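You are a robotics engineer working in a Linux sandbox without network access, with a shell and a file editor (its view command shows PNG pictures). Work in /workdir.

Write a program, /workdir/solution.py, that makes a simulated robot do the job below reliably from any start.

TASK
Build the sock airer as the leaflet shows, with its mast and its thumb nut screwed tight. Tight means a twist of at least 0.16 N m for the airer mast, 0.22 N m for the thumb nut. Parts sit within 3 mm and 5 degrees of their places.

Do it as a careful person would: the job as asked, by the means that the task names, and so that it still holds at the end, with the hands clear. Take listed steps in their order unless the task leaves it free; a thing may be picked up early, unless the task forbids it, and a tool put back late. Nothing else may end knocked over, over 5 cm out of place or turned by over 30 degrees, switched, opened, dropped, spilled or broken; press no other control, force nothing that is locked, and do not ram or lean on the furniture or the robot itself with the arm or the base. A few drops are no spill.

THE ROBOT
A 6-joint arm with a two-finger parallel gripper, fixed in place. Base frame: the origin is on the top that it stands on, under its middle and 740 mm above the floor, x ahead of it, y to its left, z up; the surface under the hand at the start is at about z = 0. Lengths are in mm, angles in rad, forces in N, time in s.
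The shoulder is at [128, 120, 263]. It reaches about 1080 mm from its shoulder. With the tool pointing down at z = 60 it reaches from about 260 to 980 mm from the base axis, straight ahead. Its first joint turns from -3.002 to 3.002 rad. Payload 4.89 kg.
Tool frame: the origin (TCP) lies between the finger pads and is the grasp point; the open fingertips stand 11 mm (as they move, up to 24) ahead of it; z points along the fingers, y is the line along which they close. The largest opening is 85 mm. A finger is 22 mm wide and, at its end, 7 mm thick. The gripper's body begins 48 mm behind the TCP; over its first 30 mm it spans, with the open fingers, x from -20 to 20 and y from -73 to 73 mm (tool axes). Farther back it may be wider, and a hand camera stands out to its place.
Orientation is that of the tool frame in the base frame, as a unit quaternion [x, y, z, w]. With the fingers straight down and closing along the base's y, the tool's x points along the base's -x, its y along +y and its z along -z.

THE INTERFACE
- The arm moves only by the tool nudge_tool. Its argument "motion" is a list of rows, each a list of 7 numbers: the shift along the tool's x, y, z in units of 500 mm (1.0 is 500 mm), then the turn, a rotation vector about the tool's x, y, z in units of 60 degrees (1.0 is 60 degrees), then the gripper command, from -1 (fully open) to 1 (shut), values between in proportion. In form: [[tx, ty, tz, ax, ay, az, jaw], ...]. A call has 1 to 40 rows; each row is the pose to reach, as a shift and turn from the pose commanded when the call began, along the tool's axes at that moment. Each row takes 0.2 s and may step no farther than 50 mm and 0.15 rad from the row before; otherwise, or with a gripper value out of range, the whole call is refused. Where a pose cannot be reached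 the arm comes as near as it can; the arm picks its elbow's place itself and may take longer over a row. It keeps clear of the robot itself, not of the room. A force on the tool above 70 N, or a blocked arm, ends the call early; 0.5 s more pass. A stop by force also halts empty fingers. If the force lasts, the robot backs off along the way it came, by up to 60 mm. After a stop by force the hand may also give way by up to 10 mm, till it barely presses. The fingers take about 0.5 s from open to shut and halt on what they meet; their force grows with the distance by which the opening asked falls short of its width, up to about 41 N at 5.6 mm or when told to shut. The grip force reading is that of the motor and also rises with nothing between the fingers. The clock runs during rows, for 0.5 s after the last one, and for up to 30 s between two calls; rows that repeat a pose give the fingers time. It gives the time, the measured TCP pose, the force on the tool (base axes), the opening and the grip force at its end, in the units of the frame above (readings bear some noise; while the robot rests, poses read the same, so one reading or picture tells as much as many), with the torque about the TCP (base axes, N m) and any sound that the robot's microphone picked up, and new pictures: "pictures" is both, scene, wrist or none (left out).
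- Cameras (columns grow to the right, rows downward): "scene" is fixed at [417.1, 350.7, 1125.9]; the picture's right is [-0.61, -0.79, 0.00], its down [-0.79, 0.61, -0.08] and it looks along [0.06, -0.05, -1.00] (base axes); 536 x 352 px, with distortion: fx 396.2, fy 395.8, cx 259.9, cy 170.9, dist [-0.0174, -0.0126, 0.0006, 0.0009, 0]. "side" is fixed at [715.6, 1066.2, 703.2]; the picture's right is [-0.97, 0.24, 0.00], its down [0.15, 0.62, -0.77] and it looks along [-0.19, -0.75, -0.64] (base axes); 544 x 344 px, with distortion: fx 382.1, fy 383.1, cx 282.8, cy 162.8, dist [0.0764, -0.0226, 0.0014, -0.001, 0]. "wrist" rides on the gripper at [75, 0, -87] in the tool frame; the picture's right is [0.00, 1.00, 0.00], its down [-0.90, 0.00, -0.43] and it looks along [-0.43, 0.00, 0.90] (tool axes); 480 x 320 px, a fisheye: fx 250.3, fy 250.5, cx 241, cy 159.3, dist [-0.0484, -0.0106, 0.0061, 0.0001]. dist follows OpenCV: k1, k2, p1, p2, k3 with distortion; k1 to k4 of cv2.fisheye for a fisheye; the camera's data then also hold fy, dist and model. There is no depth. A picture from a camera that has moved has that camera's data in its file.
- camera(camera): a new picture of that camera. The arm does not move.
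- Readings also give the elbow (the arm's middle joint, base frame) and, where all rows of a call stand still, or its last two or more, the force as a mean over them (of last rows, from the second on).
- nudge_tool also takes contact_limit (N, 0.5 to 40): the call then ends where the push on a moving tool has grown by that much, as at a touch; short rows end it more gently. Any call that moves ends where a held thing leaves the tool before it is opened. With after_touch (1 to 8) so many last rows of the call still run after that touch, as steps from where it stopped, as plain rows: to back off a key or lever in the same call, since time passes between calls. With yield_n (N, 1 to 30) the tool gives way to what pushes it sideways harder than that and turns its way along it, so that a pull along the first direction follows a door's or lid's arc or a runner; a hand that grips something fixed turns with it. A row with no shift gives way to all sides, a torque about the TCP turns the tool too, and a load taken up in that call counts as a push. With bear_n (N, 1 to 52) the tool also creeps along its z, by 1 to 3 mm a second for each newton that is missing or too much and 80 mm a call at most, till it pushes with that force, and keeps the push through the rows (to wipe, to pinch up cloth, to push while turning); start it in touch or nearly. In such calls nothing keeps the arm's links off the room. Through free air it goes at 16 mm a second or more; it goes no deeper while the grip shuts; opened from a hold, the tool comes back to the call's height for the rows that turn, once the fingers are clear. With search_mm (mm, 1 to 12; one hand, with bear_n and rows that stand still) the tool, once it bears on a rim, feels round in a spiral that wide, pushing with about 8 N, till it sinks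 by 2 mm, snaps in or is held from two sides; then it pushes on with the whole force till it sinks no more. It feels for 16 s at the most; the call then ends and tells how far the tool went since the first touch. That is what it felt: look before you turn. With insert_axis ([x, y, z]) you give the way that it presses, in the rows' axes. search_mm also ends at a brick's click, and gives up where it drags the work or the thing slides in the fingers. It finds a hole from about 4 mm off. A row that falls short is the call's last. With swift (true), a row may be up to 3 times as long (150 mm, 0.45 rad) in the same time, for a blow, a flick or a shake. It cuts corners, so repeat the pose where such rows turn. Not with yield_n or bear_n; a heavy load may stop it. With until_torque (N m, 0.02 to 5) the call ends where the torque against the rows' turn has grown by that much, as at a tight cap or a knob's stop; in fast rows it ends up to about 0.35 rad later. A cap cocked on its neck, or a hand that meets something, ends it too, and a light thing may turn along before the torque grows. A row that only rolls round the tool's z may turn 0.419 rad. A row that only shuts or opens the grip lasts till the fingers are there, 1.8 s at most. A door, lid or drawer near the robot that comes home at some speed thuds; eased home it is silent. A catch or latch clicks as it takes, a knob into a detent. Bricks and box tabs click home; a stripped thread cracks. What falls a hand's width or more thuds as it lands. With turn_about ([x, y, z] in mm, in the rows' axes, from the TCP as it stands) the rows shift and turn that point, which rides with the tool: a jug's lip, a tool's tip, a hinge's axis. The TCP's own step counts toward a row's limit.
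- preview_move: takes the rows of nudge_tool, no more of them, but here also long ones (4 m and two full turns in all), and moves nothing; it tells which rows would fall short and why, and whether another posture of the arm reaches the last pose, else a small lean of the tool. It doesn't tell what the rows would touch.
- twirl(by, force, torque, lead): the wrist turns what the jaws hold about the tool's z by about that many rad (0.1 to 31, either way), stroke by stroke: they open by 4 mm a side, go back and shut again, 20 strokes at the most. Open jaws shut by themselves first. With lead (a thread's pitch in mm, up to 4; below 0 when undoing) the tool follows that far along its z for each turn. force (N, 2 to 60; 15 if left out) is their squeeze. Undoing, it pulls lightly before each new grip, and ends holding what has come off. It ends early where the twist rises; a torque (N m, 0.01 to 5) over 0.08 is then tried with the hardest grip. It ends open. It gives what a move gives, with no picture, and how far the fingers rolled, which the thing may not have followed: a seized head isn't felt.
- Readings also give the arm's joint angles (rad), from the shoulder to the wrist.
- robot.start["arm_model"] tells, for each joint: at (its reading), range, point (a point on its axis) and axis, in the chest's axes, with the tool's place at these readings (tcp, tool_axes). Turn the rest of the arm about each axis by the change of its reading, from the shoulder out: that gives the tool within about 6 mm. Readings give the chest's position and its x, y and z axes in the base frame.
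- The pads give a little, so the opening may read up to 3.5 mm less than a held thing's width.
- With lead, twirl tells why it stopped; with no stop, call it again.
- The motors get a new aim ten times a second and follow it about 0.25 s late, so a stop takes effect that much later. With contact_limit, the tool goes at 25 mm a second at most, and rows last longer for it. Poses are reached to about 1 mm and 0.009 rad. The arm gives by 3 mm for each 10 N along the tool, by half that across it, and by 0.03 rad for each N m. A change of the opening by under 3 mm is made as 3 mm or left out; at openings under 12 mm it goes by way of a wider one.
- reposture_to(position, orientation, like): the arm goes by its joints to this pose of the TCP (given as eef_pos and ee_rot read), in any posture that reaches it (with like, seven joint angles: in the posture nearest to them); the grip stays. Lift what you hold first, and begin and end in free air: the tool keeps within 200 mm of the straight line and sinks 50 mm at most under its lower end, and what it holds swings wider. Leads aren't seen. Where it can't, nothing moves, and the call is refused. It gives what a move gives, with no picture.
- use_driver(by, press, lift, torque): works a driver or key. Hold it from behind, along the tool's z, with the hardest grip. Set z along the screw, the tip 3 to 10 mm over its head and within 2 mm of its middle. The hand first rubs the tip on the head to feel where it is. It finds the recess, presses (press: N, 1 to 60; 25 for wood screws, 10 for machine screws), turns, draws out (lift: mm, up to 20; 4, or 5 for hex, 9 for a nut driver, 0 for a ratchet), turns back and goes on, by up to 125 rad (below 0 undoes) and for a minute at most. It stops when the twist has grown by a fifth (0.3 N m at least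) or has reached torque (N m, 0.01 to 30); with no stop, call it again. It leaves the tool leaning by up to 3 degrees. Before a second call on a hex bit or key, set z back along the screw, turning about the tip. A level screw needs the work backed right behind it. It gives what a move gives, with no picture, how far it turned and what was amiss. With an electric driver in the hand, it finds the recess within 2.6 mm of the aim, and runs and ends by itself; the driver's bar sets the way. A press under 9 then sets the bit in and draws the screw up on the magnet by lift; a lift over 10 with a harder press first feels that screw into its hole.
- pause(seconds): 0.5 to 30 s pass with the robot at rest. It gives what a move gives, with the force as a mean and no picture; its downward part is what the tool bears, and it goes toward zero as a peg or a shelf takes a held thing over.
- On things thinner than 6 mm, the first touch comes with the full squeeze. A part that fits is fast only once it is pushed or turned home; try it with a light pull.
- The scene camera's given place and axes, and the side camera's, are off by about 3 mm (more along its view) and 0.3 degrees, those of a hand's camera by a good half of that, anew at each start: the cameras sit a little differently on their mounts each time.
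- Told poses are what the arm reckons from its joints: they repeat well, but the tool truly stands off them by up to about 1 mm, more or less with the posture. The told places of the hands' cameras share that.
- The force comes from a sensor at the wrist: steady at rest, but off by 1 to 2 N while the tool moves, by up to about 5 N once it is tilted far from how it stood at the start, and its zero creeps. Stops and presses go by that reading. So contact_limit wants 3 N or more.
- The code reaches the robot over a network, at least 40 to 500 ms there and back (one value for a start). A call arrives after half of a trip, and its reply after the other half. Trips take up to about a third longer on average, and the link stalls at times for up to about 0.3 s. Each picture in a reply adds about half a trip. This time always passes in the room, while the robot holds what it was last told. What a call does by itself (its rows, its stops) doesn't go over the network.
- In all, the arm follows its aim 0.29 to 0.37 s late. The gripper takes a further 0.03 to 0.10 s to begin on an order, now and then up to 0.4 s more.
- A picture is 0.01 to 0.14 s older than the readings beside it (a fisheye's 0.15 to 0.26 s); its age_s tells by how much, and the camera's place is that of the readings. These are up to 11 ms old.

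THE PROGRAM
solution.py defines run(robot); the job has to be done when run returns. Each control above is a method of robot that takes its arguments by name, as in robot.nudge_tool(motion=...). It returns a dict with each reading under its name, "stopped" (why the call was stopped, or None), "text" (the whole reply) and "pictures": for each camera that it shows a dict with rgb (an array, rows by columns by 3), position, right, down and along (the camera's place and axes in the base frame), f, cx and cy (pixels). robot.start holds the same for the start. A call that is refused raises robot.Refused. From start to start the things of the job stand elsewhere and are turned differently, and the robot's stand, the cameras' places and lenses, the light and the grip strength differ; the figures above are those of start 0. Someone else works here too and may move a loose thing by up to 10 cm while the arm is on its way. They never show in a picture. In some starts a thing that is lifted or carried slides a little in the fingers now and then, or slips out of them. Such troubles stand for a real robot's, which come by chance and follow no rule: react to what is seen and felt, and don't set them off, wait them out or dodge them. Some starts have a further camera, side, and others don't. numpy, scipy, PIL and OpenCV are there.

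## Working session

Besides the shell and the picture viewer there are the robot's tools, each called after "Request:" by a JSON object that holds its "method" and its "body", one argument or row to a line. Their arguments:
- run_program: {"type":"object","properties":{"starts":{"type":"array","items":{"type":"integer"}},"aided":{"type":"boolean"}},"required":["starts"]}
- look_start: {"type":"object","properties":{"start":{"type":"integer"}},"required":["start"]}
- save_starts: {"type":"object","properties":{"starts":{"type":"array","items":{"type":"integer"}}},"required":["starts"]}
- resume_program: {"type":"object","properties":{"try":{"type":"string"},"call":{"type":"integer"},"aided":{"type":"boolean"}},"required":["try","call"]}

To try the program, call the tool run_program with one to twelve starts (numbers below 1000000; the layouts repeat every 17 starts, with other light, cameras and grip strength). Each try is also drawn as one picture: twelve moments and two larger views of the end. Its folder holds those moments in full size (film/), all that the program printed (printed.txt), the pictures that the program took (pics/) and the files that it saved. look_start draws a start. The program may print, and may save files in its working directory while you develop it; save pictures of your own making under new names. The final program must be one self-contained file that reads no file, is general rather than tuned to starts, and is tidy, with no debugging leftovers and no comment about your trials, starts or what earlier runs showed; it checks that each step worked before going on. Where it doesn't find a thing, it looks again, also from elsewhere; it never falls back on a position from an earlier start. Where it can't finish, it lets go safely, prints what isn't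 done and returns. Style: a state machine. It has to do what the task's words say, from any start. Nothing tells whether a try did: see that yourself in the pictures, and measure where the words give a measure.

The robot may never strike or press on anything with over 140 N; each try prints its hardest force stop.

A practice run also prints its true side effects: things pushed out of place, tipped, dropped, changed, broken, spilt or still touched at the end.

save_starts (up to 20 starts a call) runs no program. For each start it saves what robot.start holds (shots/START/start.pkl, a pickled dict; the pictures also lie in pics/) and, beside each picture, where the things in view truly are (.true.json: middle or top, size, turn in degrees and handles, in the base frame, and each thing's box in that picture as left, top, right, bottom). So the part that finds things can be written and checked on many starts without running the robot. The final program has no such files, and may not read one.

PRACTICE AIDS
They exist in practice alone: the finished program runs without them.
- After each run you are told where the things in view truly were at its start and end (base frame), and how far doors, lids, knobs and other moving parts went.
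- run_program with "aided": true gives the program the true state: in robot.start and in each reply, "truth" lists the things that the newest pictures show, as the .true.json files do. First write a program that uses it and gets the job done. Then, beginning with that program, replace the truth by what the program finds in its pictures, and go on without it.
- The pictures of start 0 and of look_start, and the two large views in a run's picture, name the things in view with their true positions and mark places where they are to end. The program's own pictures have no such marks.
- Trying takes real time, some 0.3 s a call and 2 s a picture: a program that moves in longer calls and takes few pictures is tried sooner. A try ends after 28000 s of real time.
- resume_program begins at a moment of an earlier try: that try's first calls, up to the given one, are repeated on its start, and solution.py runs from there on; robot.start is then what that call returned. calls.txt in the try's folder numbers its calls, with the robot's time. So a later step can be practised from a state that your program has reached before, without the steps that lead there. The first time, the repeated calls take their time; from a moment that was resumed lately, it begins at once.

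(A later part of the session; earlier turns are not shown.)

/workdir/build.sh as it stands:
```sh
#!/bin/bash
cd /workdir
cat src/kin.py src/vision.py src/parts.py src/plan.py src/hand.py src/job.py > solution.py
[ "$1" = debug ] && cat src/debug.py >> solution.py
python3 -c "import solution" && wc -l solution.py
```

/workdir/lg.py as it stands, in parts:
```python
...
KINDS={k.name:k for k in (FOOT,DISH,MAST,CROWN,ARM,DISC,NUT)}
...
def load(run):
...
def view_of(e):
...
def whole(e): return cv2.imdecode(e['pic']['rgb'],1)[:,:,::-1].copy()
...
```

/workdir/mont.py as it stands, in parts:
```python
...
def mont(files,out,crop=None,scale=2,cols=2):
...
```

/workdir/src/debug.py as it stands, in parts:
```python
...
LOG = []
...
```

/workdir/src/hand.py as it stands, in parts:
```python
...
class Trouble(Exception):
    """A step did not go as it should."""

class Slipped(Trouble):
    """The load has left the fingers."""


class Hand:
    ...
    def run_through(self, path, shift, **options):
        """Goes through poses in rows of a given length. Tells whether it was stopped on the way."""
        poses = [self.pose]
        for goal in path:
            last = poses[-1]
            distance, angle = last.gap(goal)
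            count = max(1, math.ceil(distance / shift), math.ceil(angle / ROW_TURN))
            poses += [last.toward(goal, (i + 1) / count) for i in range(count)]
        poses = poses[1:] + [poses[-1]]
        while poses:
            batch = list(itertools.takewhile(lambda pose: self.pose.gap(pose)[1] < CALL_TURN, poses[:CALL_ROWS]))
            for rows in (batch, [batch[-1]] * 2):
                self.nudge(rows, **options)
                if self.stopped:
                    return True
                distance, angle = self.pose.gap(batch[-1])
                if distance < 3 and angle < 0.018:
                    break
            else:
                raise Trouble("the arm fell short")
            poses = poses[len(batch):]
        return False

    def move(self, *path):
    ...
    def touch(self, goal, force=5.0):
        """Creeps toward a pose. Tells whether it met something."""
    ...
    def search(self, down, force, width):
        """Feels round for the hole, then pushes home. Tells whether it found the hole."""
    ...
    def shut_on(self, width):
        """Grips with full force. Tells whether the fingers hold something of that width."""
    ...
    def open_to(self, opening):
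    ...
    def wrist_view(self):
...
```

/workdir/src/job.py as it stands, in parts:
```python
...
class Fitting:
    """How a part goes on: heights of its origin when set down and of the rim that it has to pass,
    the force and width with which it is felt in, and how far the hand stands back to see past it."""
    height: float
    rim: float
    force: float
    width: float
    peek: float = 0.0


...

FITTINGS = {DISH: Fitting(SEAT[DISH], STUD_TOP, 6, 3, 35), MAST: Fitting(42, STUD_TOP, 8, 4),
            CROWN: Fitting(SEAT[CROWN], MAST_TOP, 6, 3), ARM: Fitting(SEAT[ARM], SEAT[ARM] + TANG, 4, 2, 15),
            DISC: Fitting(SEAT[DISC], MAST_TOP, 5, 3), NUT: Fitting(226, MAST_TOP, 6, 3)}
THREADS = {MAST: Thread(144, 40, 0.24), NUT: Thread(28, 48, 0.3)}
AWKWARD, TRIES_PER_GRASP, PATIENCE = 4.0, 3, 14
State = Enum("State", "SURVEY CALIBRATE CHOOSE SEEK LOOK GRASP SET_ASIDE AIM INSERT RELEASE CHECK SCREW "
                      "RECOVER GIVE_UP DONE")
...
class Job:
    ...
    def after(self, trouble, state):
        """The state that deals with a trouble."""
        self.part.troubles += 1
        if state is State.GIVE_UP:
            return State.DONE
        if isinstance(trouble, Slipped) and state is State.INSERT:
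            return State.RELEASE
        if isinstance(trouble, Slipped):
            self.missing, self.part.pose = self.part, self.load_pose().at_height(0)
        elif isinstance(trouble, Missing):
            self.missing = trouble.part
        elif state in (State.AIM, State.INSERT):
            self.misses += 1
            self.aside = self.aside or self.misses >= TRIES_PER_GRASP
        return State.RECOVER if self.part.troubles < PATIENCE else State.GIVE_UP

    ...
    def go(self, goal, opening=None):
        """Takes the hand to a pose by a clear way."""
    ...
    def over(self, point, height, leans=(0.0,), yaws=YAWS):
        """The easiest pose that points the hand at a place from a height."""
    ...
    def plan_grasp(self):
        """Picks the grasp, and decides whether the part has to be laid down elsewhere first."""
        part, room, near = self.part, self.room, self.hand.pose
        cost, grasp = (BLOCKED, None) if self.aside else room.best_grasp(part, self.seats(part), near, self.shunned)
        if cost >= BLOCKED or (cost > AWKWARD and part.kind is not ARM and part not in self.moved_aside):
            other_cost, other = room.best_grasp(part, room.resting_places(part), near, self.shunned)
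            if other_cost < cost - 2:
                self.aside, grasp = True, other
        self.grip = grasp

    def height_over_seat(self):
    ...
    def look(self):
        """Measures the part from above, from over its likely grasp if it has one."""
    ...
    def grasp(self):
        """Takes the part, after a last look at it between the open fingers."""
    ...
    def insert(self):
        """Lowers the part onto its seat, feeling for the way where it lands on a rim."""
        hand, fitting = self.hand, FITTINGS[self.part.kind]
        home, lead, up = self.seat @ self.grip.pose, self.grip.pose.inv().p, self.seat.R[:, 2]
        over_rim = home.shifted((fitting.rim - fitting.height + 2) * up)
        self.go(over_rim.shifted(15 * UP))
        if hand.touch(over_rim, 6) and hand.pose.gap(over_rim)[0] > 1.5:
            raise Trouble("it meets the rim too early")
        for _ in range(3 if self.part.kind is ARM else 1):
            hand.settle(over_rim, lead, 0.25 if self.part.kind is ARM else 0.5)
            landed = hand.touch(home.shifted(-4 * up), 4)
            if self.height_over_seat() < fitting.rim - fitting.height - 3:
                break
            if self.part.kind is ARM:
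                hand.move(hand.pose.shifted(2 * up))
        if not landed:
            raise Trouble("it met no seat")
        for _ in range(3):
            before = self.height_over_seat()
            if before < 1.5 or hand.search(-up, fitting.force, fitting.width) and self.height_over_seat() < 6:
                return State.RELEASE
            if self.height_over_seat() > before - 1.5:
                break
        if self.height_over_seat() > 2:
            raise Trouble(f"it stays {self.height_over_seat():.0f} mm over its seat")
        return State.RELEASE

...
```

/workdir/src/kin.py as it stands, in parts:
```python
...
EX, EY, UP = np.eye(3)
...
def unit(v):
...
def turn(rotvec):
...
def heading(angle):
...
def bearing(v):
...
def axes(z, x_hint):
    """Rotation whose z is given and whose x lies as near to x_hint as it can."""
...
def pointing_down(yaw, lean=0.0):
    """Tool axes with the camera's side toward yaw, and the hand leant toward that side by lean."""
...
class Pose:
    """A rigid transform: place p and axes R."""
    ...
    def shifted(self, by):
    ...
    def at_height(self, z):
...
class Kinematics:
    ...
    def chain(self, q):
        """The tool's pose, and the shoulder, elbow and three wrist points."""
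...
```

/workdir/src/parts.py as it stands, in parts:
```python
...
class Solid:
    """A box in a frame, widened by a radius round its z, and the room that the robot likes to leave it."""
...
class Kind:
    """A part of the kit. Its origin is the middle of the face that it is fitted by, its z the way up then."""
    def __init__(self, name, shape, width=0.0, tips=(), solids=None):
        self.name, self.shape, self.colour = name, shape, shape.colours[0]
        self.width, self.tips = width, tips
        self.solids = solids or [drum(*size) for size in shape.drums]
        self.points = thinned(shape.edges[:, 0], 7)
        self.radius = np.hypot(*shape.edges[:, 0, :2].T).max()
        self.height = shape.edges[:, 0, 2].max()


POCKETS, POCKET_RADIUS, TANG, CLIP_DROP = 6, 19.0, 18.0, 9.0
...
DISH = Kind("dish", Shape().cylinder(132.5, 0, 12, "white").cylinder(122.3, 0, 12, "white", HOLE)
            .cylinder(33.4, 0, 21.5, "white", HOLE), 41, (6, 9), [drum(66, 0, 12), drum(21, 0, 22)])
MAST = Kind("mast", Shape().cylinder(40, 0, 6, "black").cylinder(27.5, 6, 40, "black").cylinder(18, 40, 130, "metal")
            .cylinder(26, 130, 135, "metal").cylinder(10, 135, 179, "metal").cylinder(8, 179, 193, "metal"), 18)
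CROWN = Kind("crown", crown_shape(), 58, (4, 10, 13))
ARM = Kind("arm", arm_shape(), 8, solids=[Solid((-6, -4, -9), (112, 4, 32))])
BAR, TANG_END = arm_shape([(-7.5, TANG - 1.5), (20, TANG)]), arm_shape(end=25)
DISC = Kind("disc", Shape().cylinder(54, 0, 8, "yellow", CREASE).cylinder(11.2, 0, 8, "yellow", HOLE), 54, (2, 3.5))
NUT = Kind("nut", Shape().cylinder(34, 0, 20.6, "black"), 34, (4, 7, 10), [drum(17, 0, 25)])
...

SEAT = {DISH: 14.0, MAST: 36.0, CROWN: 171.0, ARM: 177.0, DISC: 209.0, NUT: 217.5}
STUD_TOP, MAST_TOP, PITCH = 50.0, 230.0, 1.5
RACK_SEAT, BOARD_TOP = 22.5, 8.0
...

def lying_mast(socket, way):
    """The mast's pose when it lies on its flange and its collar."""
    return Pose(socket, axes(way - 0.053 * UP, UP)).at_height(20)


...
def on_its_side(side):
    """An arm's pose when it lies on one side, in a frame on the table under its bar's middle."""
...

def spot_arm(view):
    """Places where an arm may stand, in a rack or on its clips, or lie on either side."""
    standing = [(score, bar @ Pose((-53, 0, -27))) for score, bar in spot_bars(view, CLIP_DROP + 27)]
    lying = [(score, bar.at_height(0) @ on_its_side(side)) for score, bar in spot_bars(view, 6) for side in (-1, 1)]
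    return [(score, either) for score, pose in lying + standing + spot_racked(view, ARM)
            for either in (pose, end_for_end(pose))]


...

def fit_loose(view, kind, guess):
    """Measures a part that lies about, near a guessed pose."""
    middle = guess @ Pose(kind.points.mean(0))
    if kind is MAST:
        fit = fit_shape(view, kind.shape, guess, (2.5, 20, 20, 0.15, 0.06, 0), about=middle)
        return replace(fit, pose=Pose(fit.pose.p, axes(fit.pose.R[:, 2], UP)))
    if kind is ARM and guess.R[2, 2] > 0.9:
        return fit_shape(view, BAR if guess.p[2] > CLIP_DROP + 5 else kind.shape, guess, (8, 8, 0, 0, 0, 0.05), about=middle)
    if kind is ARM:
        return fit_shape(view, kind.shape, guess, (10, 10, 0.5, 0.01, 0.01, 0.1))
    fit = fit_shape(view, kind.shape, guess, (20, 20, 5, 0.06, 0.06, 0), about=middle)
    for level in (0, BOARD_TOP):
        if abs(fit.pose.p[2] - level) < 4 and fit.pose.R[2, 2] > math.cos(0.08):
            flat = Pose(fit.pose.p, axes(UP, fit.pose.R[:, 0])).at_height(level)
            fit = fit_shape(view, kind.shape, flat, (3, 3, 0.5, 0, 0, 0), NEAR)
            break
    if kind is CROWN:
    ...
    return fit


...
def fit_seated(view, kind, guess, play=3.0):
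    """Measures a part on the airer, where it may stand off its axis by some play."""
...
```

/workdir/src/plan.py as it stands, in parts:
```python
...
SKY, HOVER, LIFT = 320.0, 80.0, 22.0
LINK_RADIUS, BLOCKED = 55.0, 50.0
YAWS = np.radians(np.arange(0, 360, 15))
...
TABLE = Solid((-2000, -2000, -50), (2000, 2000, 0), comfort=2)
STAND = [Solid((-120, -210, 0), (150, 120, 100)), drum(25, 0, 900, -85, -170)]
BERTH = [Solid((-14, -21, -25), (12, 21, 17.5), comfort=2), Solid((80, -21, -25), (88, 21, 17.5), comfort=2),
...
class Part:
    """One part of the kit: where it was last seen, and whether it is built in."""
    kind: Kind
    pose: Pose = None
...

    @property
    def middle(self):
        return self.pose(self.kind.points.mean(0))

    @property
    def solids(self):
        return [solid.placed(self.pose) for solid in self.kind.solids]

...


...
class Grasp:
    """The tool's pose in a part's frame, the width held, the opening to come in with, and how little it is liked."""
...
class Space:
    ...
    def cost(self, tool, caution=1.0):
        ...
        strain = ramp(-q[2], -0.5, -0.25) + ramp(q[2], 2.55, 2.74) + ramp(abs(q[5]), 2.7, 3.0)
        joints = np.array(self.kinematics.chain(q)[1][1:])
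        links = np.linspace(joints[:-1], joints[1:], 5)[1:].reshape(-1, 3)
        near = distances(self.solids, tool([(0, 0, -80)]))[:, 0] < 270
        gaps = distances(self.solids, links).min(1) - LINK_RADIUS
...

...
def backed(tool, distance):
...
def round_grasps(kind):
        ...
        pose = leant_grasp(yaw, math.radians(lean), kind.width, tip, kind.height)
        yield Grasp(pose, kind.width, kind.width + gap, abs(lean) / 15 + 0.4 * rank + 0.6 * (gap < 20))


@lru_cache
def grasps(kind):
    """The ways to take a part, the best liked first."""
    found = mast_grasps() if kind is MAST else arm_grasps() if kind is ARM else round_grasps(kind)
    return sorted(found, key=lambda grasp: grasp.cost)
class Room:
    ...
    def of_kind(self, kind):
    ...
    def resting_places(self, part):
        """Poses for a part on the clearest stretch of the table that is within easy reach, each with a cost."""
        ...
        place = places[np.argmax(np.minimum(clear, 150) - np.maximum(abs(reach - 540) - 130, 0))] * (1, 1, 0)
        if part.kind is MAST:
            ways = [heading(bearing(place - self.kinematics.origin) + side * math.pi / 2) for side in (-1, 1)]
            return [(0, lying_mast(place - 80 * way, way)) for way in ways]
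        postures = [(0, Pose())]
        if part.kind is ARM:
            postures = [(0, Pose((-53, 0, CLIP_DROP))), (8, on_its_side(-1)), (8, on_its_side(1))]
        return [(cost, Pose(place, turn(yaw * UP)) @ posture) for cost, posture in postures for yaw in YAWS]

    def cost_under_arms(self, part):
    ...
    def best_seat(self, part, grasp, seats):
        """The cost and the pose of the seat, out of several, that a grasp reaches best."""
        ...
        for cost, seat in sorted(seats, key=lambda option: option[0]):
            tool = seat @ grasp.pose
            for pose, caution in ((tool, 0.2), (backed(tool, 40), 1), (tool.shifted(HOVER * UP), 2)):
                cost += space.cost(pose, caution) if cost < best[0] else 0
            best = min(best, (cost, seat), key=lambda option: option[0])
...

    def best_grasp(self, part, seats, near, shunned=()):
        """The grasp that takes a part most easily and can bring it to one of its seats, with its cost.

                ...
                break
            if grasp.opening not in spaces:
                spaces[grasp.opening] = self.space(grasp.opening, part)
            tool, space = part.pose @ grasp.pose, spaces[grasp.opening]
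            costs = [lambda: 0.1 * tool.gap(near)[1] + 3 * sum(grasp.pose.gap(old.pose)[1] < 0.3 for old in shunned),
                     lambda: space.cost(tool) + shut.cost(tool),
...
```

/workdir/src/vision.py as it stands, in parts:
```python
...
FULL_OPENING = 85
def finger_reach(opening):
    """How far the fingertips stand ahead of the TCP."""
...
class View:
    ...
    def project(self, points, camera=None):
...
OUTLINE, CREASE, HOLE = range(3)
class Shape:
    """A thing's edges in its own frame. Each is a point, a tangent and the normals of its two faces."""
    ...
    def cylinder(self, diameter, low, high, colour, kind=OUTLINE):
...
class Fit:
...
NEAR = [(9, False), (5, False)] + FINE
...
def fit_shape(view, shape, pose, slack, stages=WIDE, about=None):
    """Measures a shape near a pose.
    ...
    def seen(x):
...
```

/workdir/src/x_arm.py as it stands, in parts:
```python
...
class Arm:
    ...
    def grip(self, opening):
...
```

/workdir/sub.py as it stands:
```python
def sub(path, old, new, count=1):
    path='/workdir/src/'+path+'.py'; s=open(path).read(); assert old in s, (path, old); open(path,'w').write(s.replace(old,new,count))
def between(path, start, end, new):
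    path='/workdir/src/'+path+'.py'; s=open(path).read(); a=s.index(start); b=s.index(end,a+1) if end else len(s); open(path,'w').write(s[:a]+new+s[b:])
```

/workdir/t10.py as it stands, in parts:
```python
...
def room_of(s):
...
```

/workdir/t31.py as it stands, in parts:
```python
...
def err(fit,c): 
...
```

```bash
cd /workdir && cat > p1.py <<'E'
from sub import *
sub('parts','''DISC = Kind("disc", Shape().cylinder(54, 0, 8, "yellow", CREASE).cylinder(11.2, 0, 8, "yellow", HOLE), 54, (2, 3.5))''',
'''DISC = Kind("disc", Shape().cylinder(54.7, 0, 8, "yellow", CREASE).cylinder(11.2, 0, 8, "yellow", HOLE), 54, (2, 3.5))''')
sub('parts','DISC: 209.0','DISC: 209.5')
sub('parts','''def lying_mast(socket, way):
    """The mast's pose when it lies on its flange and its collar."""
    return Pose(socket, axes(way - 0.053 * UP, UP)).at_height(20)
''','''def lying_mast(socket, way, dip=0.053):
    """The mast's pose when it lies on its flange and its collar."""
    return Pose(socket, axes(unit(way * (1, 1, 0)) - dip * UP, UP)).at_height(20)
''')
sub('parts','''def fit_loose(view, kind, guess):
    """Measures a part that lies about, near a guessed pose."""
    middle = guess @ Pose(kind.points.mean(0))
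    if kind is MAST:
        fit = fit_shape(view, kind.shape, guess, (2.5, 20, 20, 0.15, 0.06, 0), about=middle)
        return replace(fit, pose=Pose(fit.pose.p, axes(fit.pose.R[:, 2], UP)))
''','''def fit_lying_mast(view, guess):
    """Measures the mast where it lies: on the table, or with its collar or its flange up on the board."""
    rough = fit_shape(view, MAST.shape, guess, (2.5, 20, 20, 0.15, 0.06, 0), about=guess @ Pose(80 * UP)).pose
    rests = [lying_mast(rough.p, rough.R[:, 2], dip).shifted(level * UP)
             for level, dip in ((0, 0.05), (0, 0), (BOARD_TOP, 0.105))]
    fits = [fit_shape(view, MAST.shape, rest, (0.1, 8, 12, 0.05, 0.008, 0), NEAR, rest) for rest in rests]
    return max(zip(fits, (1, 0.92, 0.92)), key=lambda pair: pair[0].count * pair[1])[0]


def fit_loose(view, kind, guess):
    """Measures a part that lies about, near a guessed pose."""
    middle = guess @ Pose(kind.points.mean(0))
    if kind is MAST:
        return fit_lying_mast(view, guess)
''')
sub('plan','LINK_RADIUS, BLOCKED = 55.0, 50.0','LINK_RADIUS, BLOCKED = 62.0, 50.0')
sub('plan','STAND = [Solid((-120, -210, 0), (150, 120, 100)),','STAND = [Solid((-120, -210, 0), (150, 120, 108), 8),')
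sub('plan','''        joints = np.array(self.kinematics.chain(q)[1][1:])
        links = np.linspace(joints[:-1], joints[1:], 5)[1:].reshape(-1, 3)
''','''        joints = np.array([*self.kinematics.chain(q)[1][1:], tool.p])
        housings = [joint + HOUSING * unit(joint - after) for joint, after in zip(joints[1:], joints[2:])]
        links = np.vstack([*np.linspace(joints[:3], joints[1:4], 5)[1:], housings])
''')
sub('plan','LINK_RADIUS, BLOCKED = 62.0, 50.0','LINK_RADIUS, HOUSING, BLOCKED = 62.0, 28.0, 50.0')
E
python3 p1.py && cat > t34.py <<'E'
from lg import *
import os
z=[]
for d in sorted(glob.glob('runs/0*_start*')):
    if not os.path.exists(d+'/log.pkl') or int(d[5:8])<26: continue
    L,_=pickle.load(open(d+'/log.pkl','rb'))
    for i,e in enumerate(L):
        if e['part']=='disc' and e['state']=='CHECK' and e['fits']:
            f=e['fits'][0]; g=fit_seated(view_of(e),DISC,Pose(f[1],f[2])); z.append((g.pose.p[2].round(1),round(g.share,2))); break
print(np.array(z).T)
from t31 import rows,err
E=np.array([ (lambda p:(p((0,0,97))-c)@p.R)(fit_loose(view_of(e),MAST,g).pose) for d,i,e,g,c,t in rows])
for r,x in zip(rows,E):
    if abs(x).max()>1.6: print(r[0],r[1],r[2]['state'],x)
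E
python3 t34.py; python3 t10.py
```

```text
[[210.7  211.3  210.4  209.   209.3  210.1  212.2  210.7  211.3  208.9  211.8  210.3 ]
 [  0.92   0.88   0.91   0.76   0.82   0.8    0.84   0.9    0.83   0.87   0.82   0.93]]
026_start13 15 LOOK [-2.81  1.21 -0.54]
026_start9 19 LOOK [ -13.4  -727.56 -168.34]
031_start26 15 LOOK [-1.66 -0.01 -9.96]
031_start26 16 GRASP [-0.95 -1.91 -0.17]
031_start33 15 LOOK [-5.67  0.1   0.44]
031_start33 16 GRASP [-5.02  0.54  0.65]
 0 di:0.0/0.0 ma:0.2/0.2 cr:2.0/2.2 ar:0.0/0.8 ar:0.0/0.3 ar:0.0/0.2 ar:0.0/0.4 ar:0.0/0.6 ar:0.0/2.0 di:1.0/1.7 nu:2.7/2.7 3s
 1 di:0.0/0.0 ma:0.2/0.4 cr:1.3/1.5 ar:0.0/0.3 ar:0.0/0.3 ar:0.0/0.0 ar:0.0/0.4 ar:0.0/0.5 ar:0.0/0.6 di:0.0/0.0 nu:0.7/0.7 2s
 2 di:0.0/0.0 ma:0.6/2.0 cr:0.0/0.1 ar:0.0/0.8 ar:2.7/3.1 arm:NONE ar:0.0/1.0 ar:0.0/0.3 ar:0.0/0.1 di:0.0/0.0 nu:0.7/0.7 2s
 3 di:0.0/0.0 ma:0.2/0.3 cr:0.0/0.1 ar:0.0/0.2 ar:0.0/0.9 ar:4.2/5.5 ar:0.0/2.5 ar:1.5/5.2 ar:4.2/6.7 di:0.0/0.0 nu:2.0/2.1 2s
 4 di:0.0/0.0 ma:0.2/0.7 cr:0.0/0.1 ar:0.0/2.6 ar:0.0/0.5 ar:0.0/0.2 ar:0.0/0.5 ar:0.0/0.4 ar:0.0/0.6 di:0.0/0.0 nu:0.7/0.8 2s
 5 di:0.0/0.0 ma:0.2/0.3 cr:0.7/0.8 ar:0.0/0.3 ar:0.0/0.9 ar:0.0/0.3 ar:0.0/1.0 ar:0.0/0.4 ar:0.0/0.6 disc:NONE nu:0.0/0.0 2s
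 6 di:0.0/0.0 ma:0.2/0.5 cr:0.7/0.8 ar:0.0/2.3 ar:0.0/0.6 ar:0.0/0.2 ar:0.0/0.5 ar:0.0/0.4 ar:0.0/0.1 di:1.0/2.4 nu:0.0/0.0 2s
 7 di:0.0/0.0 ma:1.9/2.4 cr:2.7/2.8 ar:0.0/0.8 ar:0.0/0.3 ar:0.0/0.3 ar:0.0/0.4 ar:0.0/0.4 ar:0.0/2.0 di:0.5/0.5 nu:1.3/1.4 3s
 8 di:0.0/0.0 ma:1.8/3.2 cr:0.7/0.8 ar:0.0/0.2 ar:0.0/0.4 ar:0.0/0.8 ar:0.0/2.6 ar:1.5/5.3 ar:4.2/6.7 di:1.0/1.0 nu:1.3/1.5 4s
 9 di:0.0/0.0 ma:6.4/10.2 cr:0.0/0.6 ar:0.0/0.4 ar:0.0/0.3 ar:0.0/0.2 ar:0.0/0.5 ar:0.0/0.4 ar:0.0/0.1 di:0.0/0.5 nu:0.8/0.8 3s
10 di:0.7/0.7 ma:0.2/0.3 cr:3.5/4.6 ar:0.0/2.3 ar:0.0/0.6 ar:0.0/0.2 ar:0.0/0.5 ar:0.0/0.4 ar:0.0/0.1 di:1.0/1.4 nu:1.5/4.1 6s
11 di:0.0/0.0 ma:0.0/0.3 cr:0.0/0.4 ar:0.0/0.2 ar:0.0/0.4 ar:0.0/0.8 ar:0.0/0.5 ar:0.0/0.8 ar:0.0/0.9 di:1.0/1.1 nu:2.0/2.1 2s
12 di:0.0/0.0 ma:3.1/5.6 cr:0.0/0.2 ar:0.0/0.7 ar:0.0/0.3 ar:0.0/0.3 ar:0.0/0.4 ar:0.0/0.4 ar:0.0/2.0 di:0.0/0.0 nu:0.0/0.1 4s
13 di:0.0/0.0 ma:3.6/6.1 cr:0.0/0.2 ar:0.0/0.2 ar:0.0/0.3 ar:0.0/0.0 ar:0.0/0.4 ar:0.0/0.5 ar:0.0/0.6 di:0.0/0.1 nu:0.0/0.0 3s
14 di:0.0/0.0 ma:0.8/1.0 cr:1.3/1.5 ar:0.0/2.7 ar:0.0/0.6 ar:0.0/0.8 ar:0.0/0.5 ar:0.0/0.9 ar:0.0/0.1 di:1.0/1.2 nu:0.0/0.0 2s
15 di:0.0/0.0 ma:0.2/0.4 cr:0.0/0.6 ar:0.0/0.2 ar:0.0/0.4 ar:0.0/3.9 ar:0.0/2.5 ar:1.5/5.2 ar:4.2/6.7 di:0.0/0.1 nu:2.7/2.7 2s
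16 di:0.0/0.0 ma:4.6/9.2 cr:0.7/0.8 ar:0.0/0.5 ar:0.0/0.3 ar:0.0/0.3 ar:0.0/0.5 ar:0.0/2.0 ar:0.0/3.5 di:0.5/0.6 nu:1.3/1.4 4s
```

```bash
cd /workdir && cat > t35.py <<'E'
from t31 import *
for d,i,e,guess,c,tilt in rows:
  if d in('031_start33','031_start28'):
    view=view_of(e)
    r = fit_shape(view, MAST.shape, guess, (2.5, 20, 20, 0.15, 0.06, 0), about=guess @ Pose(80 * UP)); print(err(r,c)); rough=r.pose
    for level,dip in ((0, 0.05), (0, 0), (BOARD_TOP, 0.105)):
        rest=lying_mast(rough.p, rough.R[:, 2], dip).shifted(level * UP)
        print('   ',level,dip,err(fit_shape(view, MAST.shape, rest, (0.1, 8, 12, 0.05, 0.008, 0), NEAR, rest),c))
E
python3 t35.py
```

```text
[ 0.9 -0.1 -0.4] z19.9 t90.6 0.74 204
    0 0.05 [-0.6 -0.2 -0.4] z20.0 t91.5 0.67 184
    0 0 [ 1.2 -0.1 -0.4] z20.0 t90.5 0.73 201
    8.0 0.105 [0.5 0.1 0.8] z27.8 t95.6 0.57 157
[ 0.4  0.4 -0.8] z18.3 t89.9 0.80 143
    0 0.05 [-0.9  0.3 -0.7] z20.0 t91.7 0.72 129
    0 0 [ 2.4  0.4 -0.4] z20.0 t89.7 0.79 137
    8.0 0.105 [-1.1 -0.4 -1.2] z28.0 t96.5 0.51  91
[0.1 0.3 0. ] z18.5 t88.5 0.77 206
    0 0.05 [-5.7  0.1  0.4] z20.0 t92.8 0.71 193
    0 0 [-1.2  0.3  0.9] z20.0 t90.1 0.74 201
    8.0 0.105 [-3.8  0.1  5. ] z27.4 t96.4 0.67 183
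[-0.1  0.5  0.9] z19.9 t89.4 0.69 157
    0 0.05 [-5.   0.5  0.6] z20.0 t92.4 0.63 148
    0 0 [-0.5  0.5  1. ] z20.0 t89.7 0.69 158
    8.0 0.105 [-4.   0.7  4.1] z27.6 t96.5 0.55 127
```

```bash
cd /workdir && python3 - <<'E'
from sub import *
sub('parts','''    return max(zip(fits, (1, 0.92, 0.92)), key=lambda pair: pair[0].count * pair[1])[0]''','''    return max(fits, key=lambda fit: fit.count * (0.92 if fit.pose.p[2] > 24 else 1))''')
E
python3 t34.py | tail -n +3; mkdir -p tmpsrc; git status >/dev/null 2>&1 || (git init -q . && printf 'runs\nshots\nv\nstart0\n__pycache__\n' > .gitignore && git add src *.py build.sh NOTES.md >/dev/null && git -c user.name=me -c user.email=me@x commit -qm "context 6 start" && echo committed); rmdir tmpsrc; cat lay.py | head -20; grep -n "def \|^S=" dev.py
```

```text
026_start13 15 LOOK [-2.81  1.21 -0.54]
026_start9 19 LOOK [   3.03 -726.74 -173.55]
031_start25 15 LOOK [ 2.2  -0.65 -1.62]
031_start26 15 LOOK [-1.66 -0.01 -9.96]
031_start26 16 GRASP [-0.95 -1.91 -0.17]
031_start26 17 LOOK [3.28 0.84 0.05]
031_start28 16 GRASP [ 2.45  0.35 -0.42]
from dev import *
def things(s):
    out={}
    for f in glob.glob(f'/workdir/shots/{s}/pics/*.true.json'):
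        T=json.load(open(f)); T=T if isinstance(T,list) else T.get('things',T)
        for t in T: out[(t['name'],tuple(t['centre']))]=t
    return list(out.values())
if __name__=='__main__':
  for s in range(17):
    T=things(s); A=[t for t in T if t['name']=='airer arm']
    o=np.mean([t['centre'][:2] for t in A],0); y=np.radians(A[0]['yaw']); ey=np.array([np.cos(y),np.sin(y)]); ex=np.array([ey[1],-ey[0]])
    f=lambda c:'(%4d,%4d)'%((np.array(c[:2])-o)@ex,(np.array(c[:2])-o)@ey)
    line='%2d n%d y%3d base%s '%(s,len(A),A[0]['yaw'],f([60,0]))
    for n in ('foot','dish','crown','mast','disc','nut','leaflet'):
        for t in T:
            if t['name'].endswith(n): line+=f" {n[:2]}{f(t['centre'])}"+(f"{int((t['yaw']-A[0]['yaw']+90+180)%360-180):4d}" if n in('mast','leaflet') else '')
    print(line)
4:def loadsrc(*names):
7:def overlay(S,view,shape,pose,scale=4,margin=25,fine=True,box=None):bash: git: command not found
```

```bash
cd /workdir && rm -f .gitignore; cp -r src src_bak_031; cat > t36.py <<'E'
from lg import *
import os, collections
R=collections.defaultdict(list)
for d in sorted(glob.glob('runs/031_start*')):
    L,_=pickle.load(open(d+'/log.pkl','rb')); seen=collections.Counter()
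    for i,e in enumerate(L):
        if e['state'] in('LOOK','GRASP') and e['fits'] and seen[e['part'],e['state']]<(6 if e['part']=='arm' else 1):
            seen[e['part'],e['state']]+=1; f=e['fits'][0]
            R[e['part'],e['state']].append(fit_loose(view_of(e),KINDS[e['part']],Pose(f[1],f[2])).share)
for k,v in R.items(): print(k,np.sort(v)[:13])
E
python3 t36.py; python3 lg.py 31_21 $(python3 - <<'E'
from lg import *
L,_=load('31_21'); print(*[i for i,e in enumerate(L) if e['part']=='nut' and e['state'] in('LOOK','GRASP','AIM','CHECK')])
E
)
```

```text
('dish', 'LOOK') [0.6  0.95 0.96 0.96 0.97 0.97 0.98 0.99 1.   1.   1.   1.  ]
('dish', 'GRASP') [0.05 0.92 0.92 0.93 0.94 0.94 0.95 0.95 0.95 0.95 0.96 0.98]
('mast', 'LOOK') [0.49 0.59 0.64 0.64 0.64 0.67 0.68 0.68 0.73 0.74 0.77 0.78]
('mast', 'GRASP') [0.54 0.58 0.59 0.63 0.65 0.68 0.69 0.7  0.7  0.78 0.79 0.81]
('crown', 'LOOK') [0.93 0.96 0.97 0.98 0.98 0.98 0.98 0.98 0.98 1.   1.  ]
('crown', 'GRASP') [0.91 0.95 0.98 0.98 0.98 0.99 0.99 0.99 0.99 0.99 1.  ]
('arm', 'LOOK') [0.84 0.84 0.85 0.86 0.86 0.87 0.87 0.87 0.87 0.88 0.88 0.88 0.89]
('arm', 'GRASP') [0.76 0.76 0.8  0.8  0.81 0.81 0.82 0.82 0.82 0.82 0.83 0.83 0.83]
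('disc', 'LOOK') [0.78 0.8  0.81 0.87 0.9  0.93 0.94 0.98 0.99 1.  ]
('disc', 'GRASP') [0.   0.79 0.82 0.83 0.85 0.86 0.87 0.88 0.9  0.92]
('nut', 'LOOK') [0.97 0.97 0.97 0.99 0.99 1.   1.   1.   1.  ]
('nut', 'GRASP') [0.75 0.79 0.8  0.82 0.83 0.89 0.89 0.92 0.96]
```

View /workdir/v/a.png

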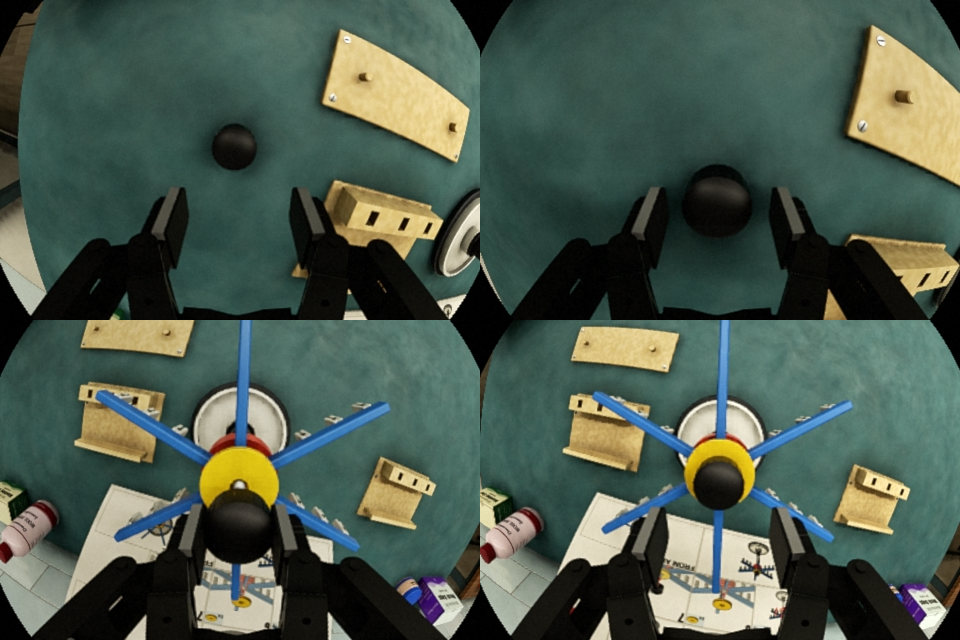

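```bash
cd /workdir && cat > p2.py <<'E'
from sub import *
# insertion tolerances
sub('job','''    """How a part goes on: heights of its origin when set down and of the rim that it has to pass,
    the force and width with which it is felt in, and how far the hand stands back to see past it."""
    height: float
    rim: float
''','''    """How a part goes on: heights of its origin when set down and of the rim that it has to pass, the height
    from which it is let go, the force and width of its search, and how far the hand stands back to see past it."""
    height: float
    rim: float
    drop: float
''')
between('job','FITTINGS = {','THREADS =','''FITTINGS = {DISH: Fitting(SEAT[DISH], STUD_TOP, 3, 6, 3, 35), MAST: Fitting(42, STUD_TOP, 2, 8, 4),
            CROWN: Fitting(SEAT[CROWN], MAST_TOP, 3, 6, 3), ARM: Fitting(SEAT[ARM], SEAT[ARM] + TANG, 4, 4, 2, 15),
            DISC: Fitting(SEAT[DISC], MAST_TOP, 2, 5, 3), NUT: Fitting(225, MAST_TOP, 2, 6, 3)}
''')
sub('job','landed = hand.touch(home.shifted(-4 * up), 4)','landed = hand.touch(home.shifted(-7 * up), 4)')
sub('job','''            if before < 1.5 or hand.search(-up, fitting.force, fitting.width) and self.height_over_seat() < 6:
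''','''            if before < fitting.drop or hand.search(-up, fitting.force, fitting.width) and self.height_over_seat() < 6:
''')
sub('job','''        if self.height_over_seat() > 2:
            raise''','''        if self.height_over_seat() > fitting.drop + 0.5:
            raise''')
sub('hand','''class Slipped(Trouble):''','''class OutOfReach(Trouble):
    """The arm would not go where it was sent."""


class Slipped(Trouble):''')
sub('hand','raise Trouble("the arm fell short")','raise OutOfReach("the arm fell short")')
sub('job','''        elif state in (State.AIM, State.INSERT):
''','''        elif isinstance(trouble, OutOfReach) and state in (State.LOOK, State.GRASP) and self.grip:
            self.shunned.append(self.grip)
        elif state in (State.AIM, State.INSERT):
''')
# tipped parts
sub('parts','''def spot_arm(view):''','''def upside_down(kind):
    """A round part's pose on its head, in a frame on the table under its middle."""
    return Pose(kind.top * UP, turn(math.pi * EX))


def on_its_rim(kind):
    """A round part's pose with its top along x, in a frame on the table under its middle."""
    return Pose((-kind.height / 2, 0, kind.radius), turn(math.pi / 2 * EY))


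def spot_arm(view):''')
sub('parts','''        self.height = shape.edges[:, 0, 2].max()
''','''        self.height = shape.edges[:, 0, 2].max()
        self.top = max(solid.high[2] for solid in self.solids)
''')
sub('parts','''SEAT = {DISH''','''TIPPING = (CROWN, NUT)
SEAT = {DISH''')
sub('plan','''        yield Grasp(pose, kind.width, kind.width + gap, abs(lean) / 15 + 0.4 * rank + 0.6 * (gap < 20))
''','''        yield Grasp(pose, kind.width, kind.width + gap, abs(lean) / 15 + 0.4 * rank + 0.6 * (gap < 20))
    for lean, side, yaw in itertools.product((45, 90, 135, 180) if kind in TIPPING else (), (-1, 1), YAWS):
        R = pointing_down(yaw, side * math.radians(lean))
        past = 3 if lean % 90 else 8
        yield Grasp(Pose(kind.height / 2 * UP - (finger_reach(kind.width) - past) * R[:, 2], R),
                    kind.width, kind.width + 16, 3)
''')
sub('plan','''        if part.kind is MAST:
            ways = [heading(bearing(place - self.kinematics.origin) + side * math.pi / 2) for side in (-1, 1)]
            return [(0, lying_mast(place - 80 * way, way)) for way in ways]
        postures = [(0, Pose())]
        if part.kind is ARM:
            postures = [(0, Pose((-53, 0, CLIP_DROP))), (8, on_its_side(-1)), (8, on_its_side(1))]
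        return [(cost, Pose(place, turn(yaw * UP)) @ posture) for cost, posture in postures for yaw in YAWS]
''','''        across = [heading(bearing(place - self.kinematics.origin) + side * math.pi / 2) for side in (-1, 1)]
        if part.kind is MAST:
            return [(0, lying_mast(place - 80 * way, way)) for way in across]
        postures, rims = [(0, Pose())], []
        if part.kind is ARM:
            postures = [(0, Pose((-53, 0, CLIP_DROP))), (8, on_its_side(-1)), (8, on_its_side(1))]
        if part.kind in TIPPING and not part.upright:
            postures.append((16, upside_down(part.kind)))
            rims = [(8, Pose(place, axes(UP, way)) @ on_its_rim(part.kind) @ Pose(R=turn(roll * UP)))
                    for way in across for roll in YAWS]
        return rims + [(cost, Pose(place, turn(yaw * UP)) @ posture) for cost, posture in postures for yaw in YAWS]
''')
sub('plan','''    @property
    def solids(self):''','''    @property
    def upright(self):
        return self.pose.R[2, 2] > 0.7

    @property
    def solids(self):''')
sub('plan','''            if grasp.opening not in spaces:
                spaces[grasp.opening] = self.space(grasp.opening, part)
            tool, space = part.pose @ grasp.pose, spaces[grasp.opening]
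''','''            tool = part.pose @ grasp.pose
            if tool.R[2, 2] > -0.5:
                continue
            if grasp.opening not in spaces:
                spaces[grasp.opening] = self.space(grasp.opening, part)
            space = spaces[grasp.opening]
''')
sub('job','''        part, room, near = self.part, self.room, self.hand.pose
''','''        part, room, near = self.part, self.room, self.hand.pose
        self.aside = self.aside or (part.kind in TIPPING and not part.upright)
''')
E
python3 p2.py && cat > t37.py <<'E'
from t10 import *
for s in (4,7):
  for kind in (CROWN,NUT):
    st,r,F=room_of(s); r.frame=F; p=r.of_kind(kind)[0]
    p.pose=Pose(F((-100,-200,0)))@upside_down(kind)
    for step in range(4):
        t0=time.time(); c,g=r.best_grasp(p,r.resting_places(p),Pose(R=pointing_down(0)))
        if g is None: print('none'); break
        cs,seat=r.best_seat(p,g,r.resting_places(p)); a,b=p.pose@g.pose,seat@g.pose
        print(s,kind.name,'cost %.1f'%c,'pick z',a.R[2].round(2),a.p.round(),'place',b.R[2].round(2),b.p.round(),'->',seat.R[2,2].round(2),'%.1fs'%(time.time()-t0))
        p.pose=seat
        if p.upright: break
E
python3 t37.py; grep -n "^CHOOSE\|^LOOK" runs/031_start21/log.txt | head -12
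```

```text
4 crown cost 11.2 pick z [-0.71  0.   -0.71] [640. 319.  24.] place [ 0.61  0.5  -0.61] [415. 323.  39.] -> 0.0 1.4s
4 crown cost 2.2 pick z [ 0.87 -0.   -0.5 ] [427. 299.  35.] place [-0.5   0.   -0.87] [419. 315.  26.] -> 1.0 0.0s
4 nut cost 11.1 pick z [-0.71  0.   -0.71] [642. 317.  29.] place [ 0.68  0.26 -0.68] [411. 323.  31.] -> 0.0 1.6s
4 nut cost 2.5 pick z [ 0.87 -0.   -0.5 ] [431. 296.  25.] place [-0.5   0.   -0.87] [420. 318.  29.] -> 1.0 0.0s
7 crown cost 11.2 pick z [ 0.71  0.   -0.71] [559. 407.  24.] place [-0.61 -0.5  -0.61] [469. 520.  39.] -> 0.0 1.6s
7 crown cost 2.3 pick z [ 0.87 -0.   -0.5 ] [486. 499.  35.] place [-0.5   0.   -0.87] [477. 504.  26.] -> 1.0 0.0s
7 nut cost 11.1 pick z [ 0.71  0.   -0.71] [552. 408.  29.] place [-0.68 -0.26 -0.68] [466. 520.  31.] -> 0.0 3.1s
7 nut cost 2.9 pick z [-0.77  0.   -0.64] [489. 497.  28.] place [ 0.64  0.   -0.77] [472. 498.  29.] -> 1.0 0.1s
34:CHOOSE foot call 23 t 46
35:LOOK dish call 23 t 46
58:CHOOSE dish call 39 t 71
59:LOOK mast call 39 t 71
92:CHOOSE mast call 76 t 229
93:LOOK crown call 76 t 229
126:CHOOSE crown call 93 t 255
127:LOOK arm call 93 t 255
148:CHOOSE arm call 119 t 296
149:LOOK arm call 119 t 296
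170:CHOOSE arm call 145 t 337
171:LOOK arm call 145 t 337
```

```bash
cd /workdir && python3 - <<'E'
from sub import *
sub('plan','if tool.R[2, 2] > -0.5:','if tool.R[2, 2] > -0.6:')
sub('plan','''            tool = seat @ grasp.pose
            for pose, caution''','''            tool = seat @ grasp.pose
            cost += abs(tool.R[2, 1])
            for pose, caution''')
E
cat > e2.py <<'E'
hand,room=job.hand,job.room
def truth(kind): return [t for t in spy.truth if t['name'].endswith(kind.name)][0]
def views(part):
    job.part=part
    for h,leans in ((110,(0,)),(150,(0.5,)),(150,(-0.5,))):
        job.go(job.over(part.middle,h,leans),FULL_OPENING); hand.wrist_view()
    t=truth(part.kind); print(part.kind.name,len(LOG)-1,'true',t['centre'],t['tilt'],'mine',part.middle.round())
def tip(part,seats):
    job.part=part; c,job.grip=room.best_grasp(part,seats,hand.pose); tool=part.pose@job.grip.pose
    job.go(backed(tool,HOVER),job.grip.opening); b=hand.touch(backed(tool,4)); hand.wrist_view(); b2=hand.touch(tool); ok=hand.shut_on(job.grip.width)
    print('cost %.1f'%c,b,b2,ok,hand.width); hand.move(hand.pose.shifted(60*UP))
    seat=room.best_seat(part,job.grip,seats)[1]; tool=seat@job.grip.pose; job.go(tool.shifted(HOVER*UP)); hand.touch(tool.shifted(-2*UP),4)
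    print('down',(hand.pose.p-tool.p).round(1)); hand.open_to(job.grip.opening); hand.move(backed(hand.pose,HOVER)); part.pose=seat; views(part)
for kind in (NUT,CROWN):
    part=room.of_kind(kind)[0]; job.part=part; job.aside=False; job.look()
    fake=Part(kind,upside_down(kind)); room.parts.remove(part); R=room.resting_places(fake); room.parts.append(part)
    tip(part,[(0,s) for c,s in R if c==8]); tip(part,[(0,s) for c,s in R if c==16])
E
./build.sh debug; echo "031_start21 76 e2.py" > resume.txt
```

```text
1776 solution.py
```

Request:
{"method": "resume_program", "body": {
  "try": "031_start21",
  "call": 76,
  "aided": true
}}

```text
start 21: the program ran to its end; ended at 515 s after 73 calls; force stops 0; side effects: none; picture: runs/032_start21/film.png
truly, at the start (base frame, mm): airer foot middle [631.0, 98.0, 25.0], turned 51.0 degrees; drip dish middle [541.0, 335.0, 11.0], turned -128.0 degrees; slotted crown middle [699.0, 560.0, 12.0], turned -84.0 degrees; airer arm middle [914.0, 326.0, 34.0], turned -45.0 degrees; airer arm middle [885.0, 296.0, 34.0], turned -45.0 degrees; airer arm middle [855.0, 267.0, 34.0], turned -45.0 degrees; airer arm middle [547.0, -42.0, 34.0], turned -45.0 degrees; airer arm middle [517.0, -71.0, 34.0], turned -45.0 degrees; airer arm middle [487.0, -101.0, 34.0], turned -45.0 degrees; locking disc middle [387.0, 225.0, 4.0], turned 41.0 degrees; airer mast middle [486.0, -235.0, 15.0], turned -157.0 degrees; thumb nut middle [344.0, -137.0, 13.0], turned 87.0 degrees
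truly, at the end (base frame, mm): airer foot middle [631.0, 98.0, 25.0], turned 51.0 degrees; drip dish middle [631.0, 98.0, 25.0], turned -129.0 degrees; slotted crown middle [485.0, 329.0, 12.0], turned -61.0 degrees; airer arm middle [914.0, 326.0, 34.0], turned -45.0 degrees; airer arm middle [885.0, 296.0, 34.0], turned -45.0 degrees; airer arm middle [855.0, 267.0, 34.0], turned -45.0 degrees; airer arm middle [547.0, -42.0, 34.0], turned -45.0 degrees; airer arm middle [517.0, -71.0, 34.0], turned -45.0 degrees; airer arm middle [487.0, -101.0, 34.0], turned -45.0 degrees; locking disc middle [387.0, 225.0, 4.0], turned 41.0 degrees; airer mast middle [631.0, 98.0, 133.0], turned 4.0 degrees; thumb nut middle [541.0, 443.0, 13.0], turned 156.0 degrees
cost 2.2 False False True 33.2
down [ 0.2 -0.6 -0.4]
nut 4 true [540.0, 443.0, 17.0] 90 mine [542. 442.  17.]
cost 7.8 False False True 33.7
down [-0.6  0.3 -0.6]
nut 8 true [541.0, 443.0, 13.0] 180 mine [541. 443.  16.]
cost 1.4 False False True 58.0
down [ 0.4 -1.1  0.5]
crown 13 true [485.0, 328.0, 29.0] 90 mine [484. 330.  29.]
cost 4.2 False False True 57.6
down [ 0.4 -0.2 -1.2]
crown 17 true [485.0, 329.0, 12.0] 180 mine [485. 330.  11.]
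calls 70 views 18 real 207 s
```

```bash
cd /workdir && python3 - <<'E'
from lg import *
L,_=load('32_21'); ims=[]
for i in (0,1,2,3,4,5,6,7,8,11,15,16):
    e=L[i]; v=view_of(e); t=[t for t in e['truth'] if t['name'].endswith(e['part'])][0]
    u,w=v.project(np.array(t['centre'],float)).round().astype(int); im=whole(e).astype(float); r=45 if e['part']=='nut' else 55
    c=im[max(w-r,0):w+r,max(u-r,0):u+r]; c=(255*(c/255)**(0.5 if e['part']=='nut' else 1)).astype(np.uint8)
    ims.append(cv2.resize(c,(200,200),interpolation=cv2.INTER_CUBIC))
mont(ims,'v/a.png',scale=1,cols=6)
E
```

```text
Traceback (most recent call last):
  File "<stdin>", line 1, in <module>
  File "/workdir/lg.py", line 5, in <module>
    KINDS['tang']=Kind('tang',TANG_END)
                  ~~~~^^^^^^^^^^^^^^^^^
  File "src", line 519, in __init__
ValueError: max() iterable argument is empty
```

View /workdir/v/a.png

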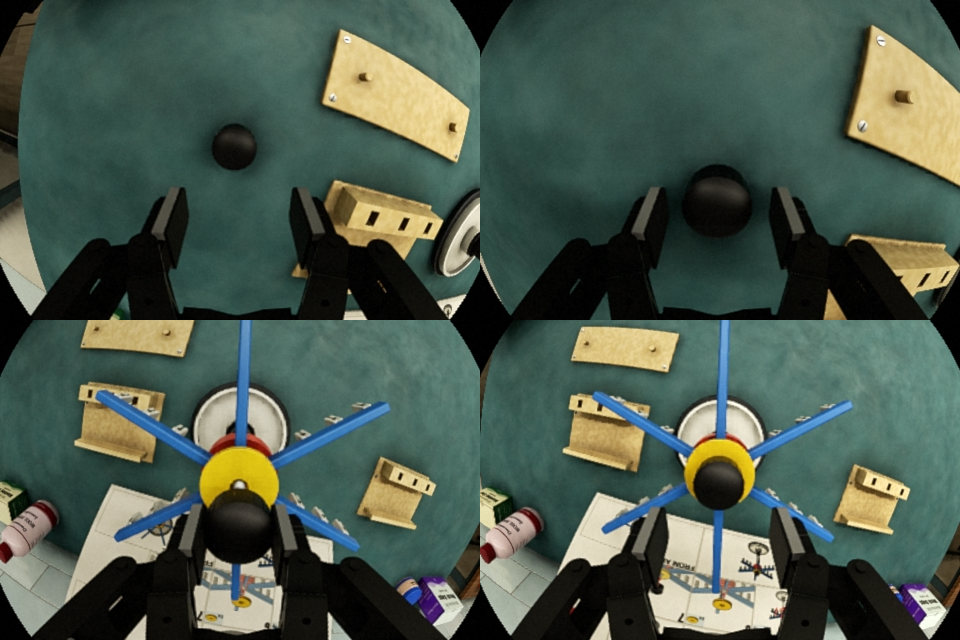

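```bash
cd /workdir && sed -i "s/KINDS\['tang'\]=Kind('tang',TANG_END)/KINDS['tang']=Kind('tang',TANG_END,solids=ARM.solids)/" lg.py && cat > t38.py <<'E'
from lg import *
L,_=load('32_21'); ims=[]
for i in (0,1,2,3,4,5,6,7,8,11,15,16):
    e=L[i]; v=view_of(e); t=[t for t in e['truth'] if t['name'].endswith(e['part'])][0]
    u,w=v.project(np.array(t['centre'],float)).round().astype(int); im=whole(e).astype(float); r=45 if e['part']=='nut' else 55
    c=im[max(w-r,0):w+r,max(u-r,0):u+r]; c=(255*(c/255)**(0.5 if e['part']=='nut' else 1)).astype(np.uint8)
    ims.append(cv2.resize(c,(200,200),interpolation=cv2.INTER_CUBIC))
mont(ims,'v/a.png',scale=1,cols=6)
E
python3 t38.py && echo ok
```

```text
ok
```

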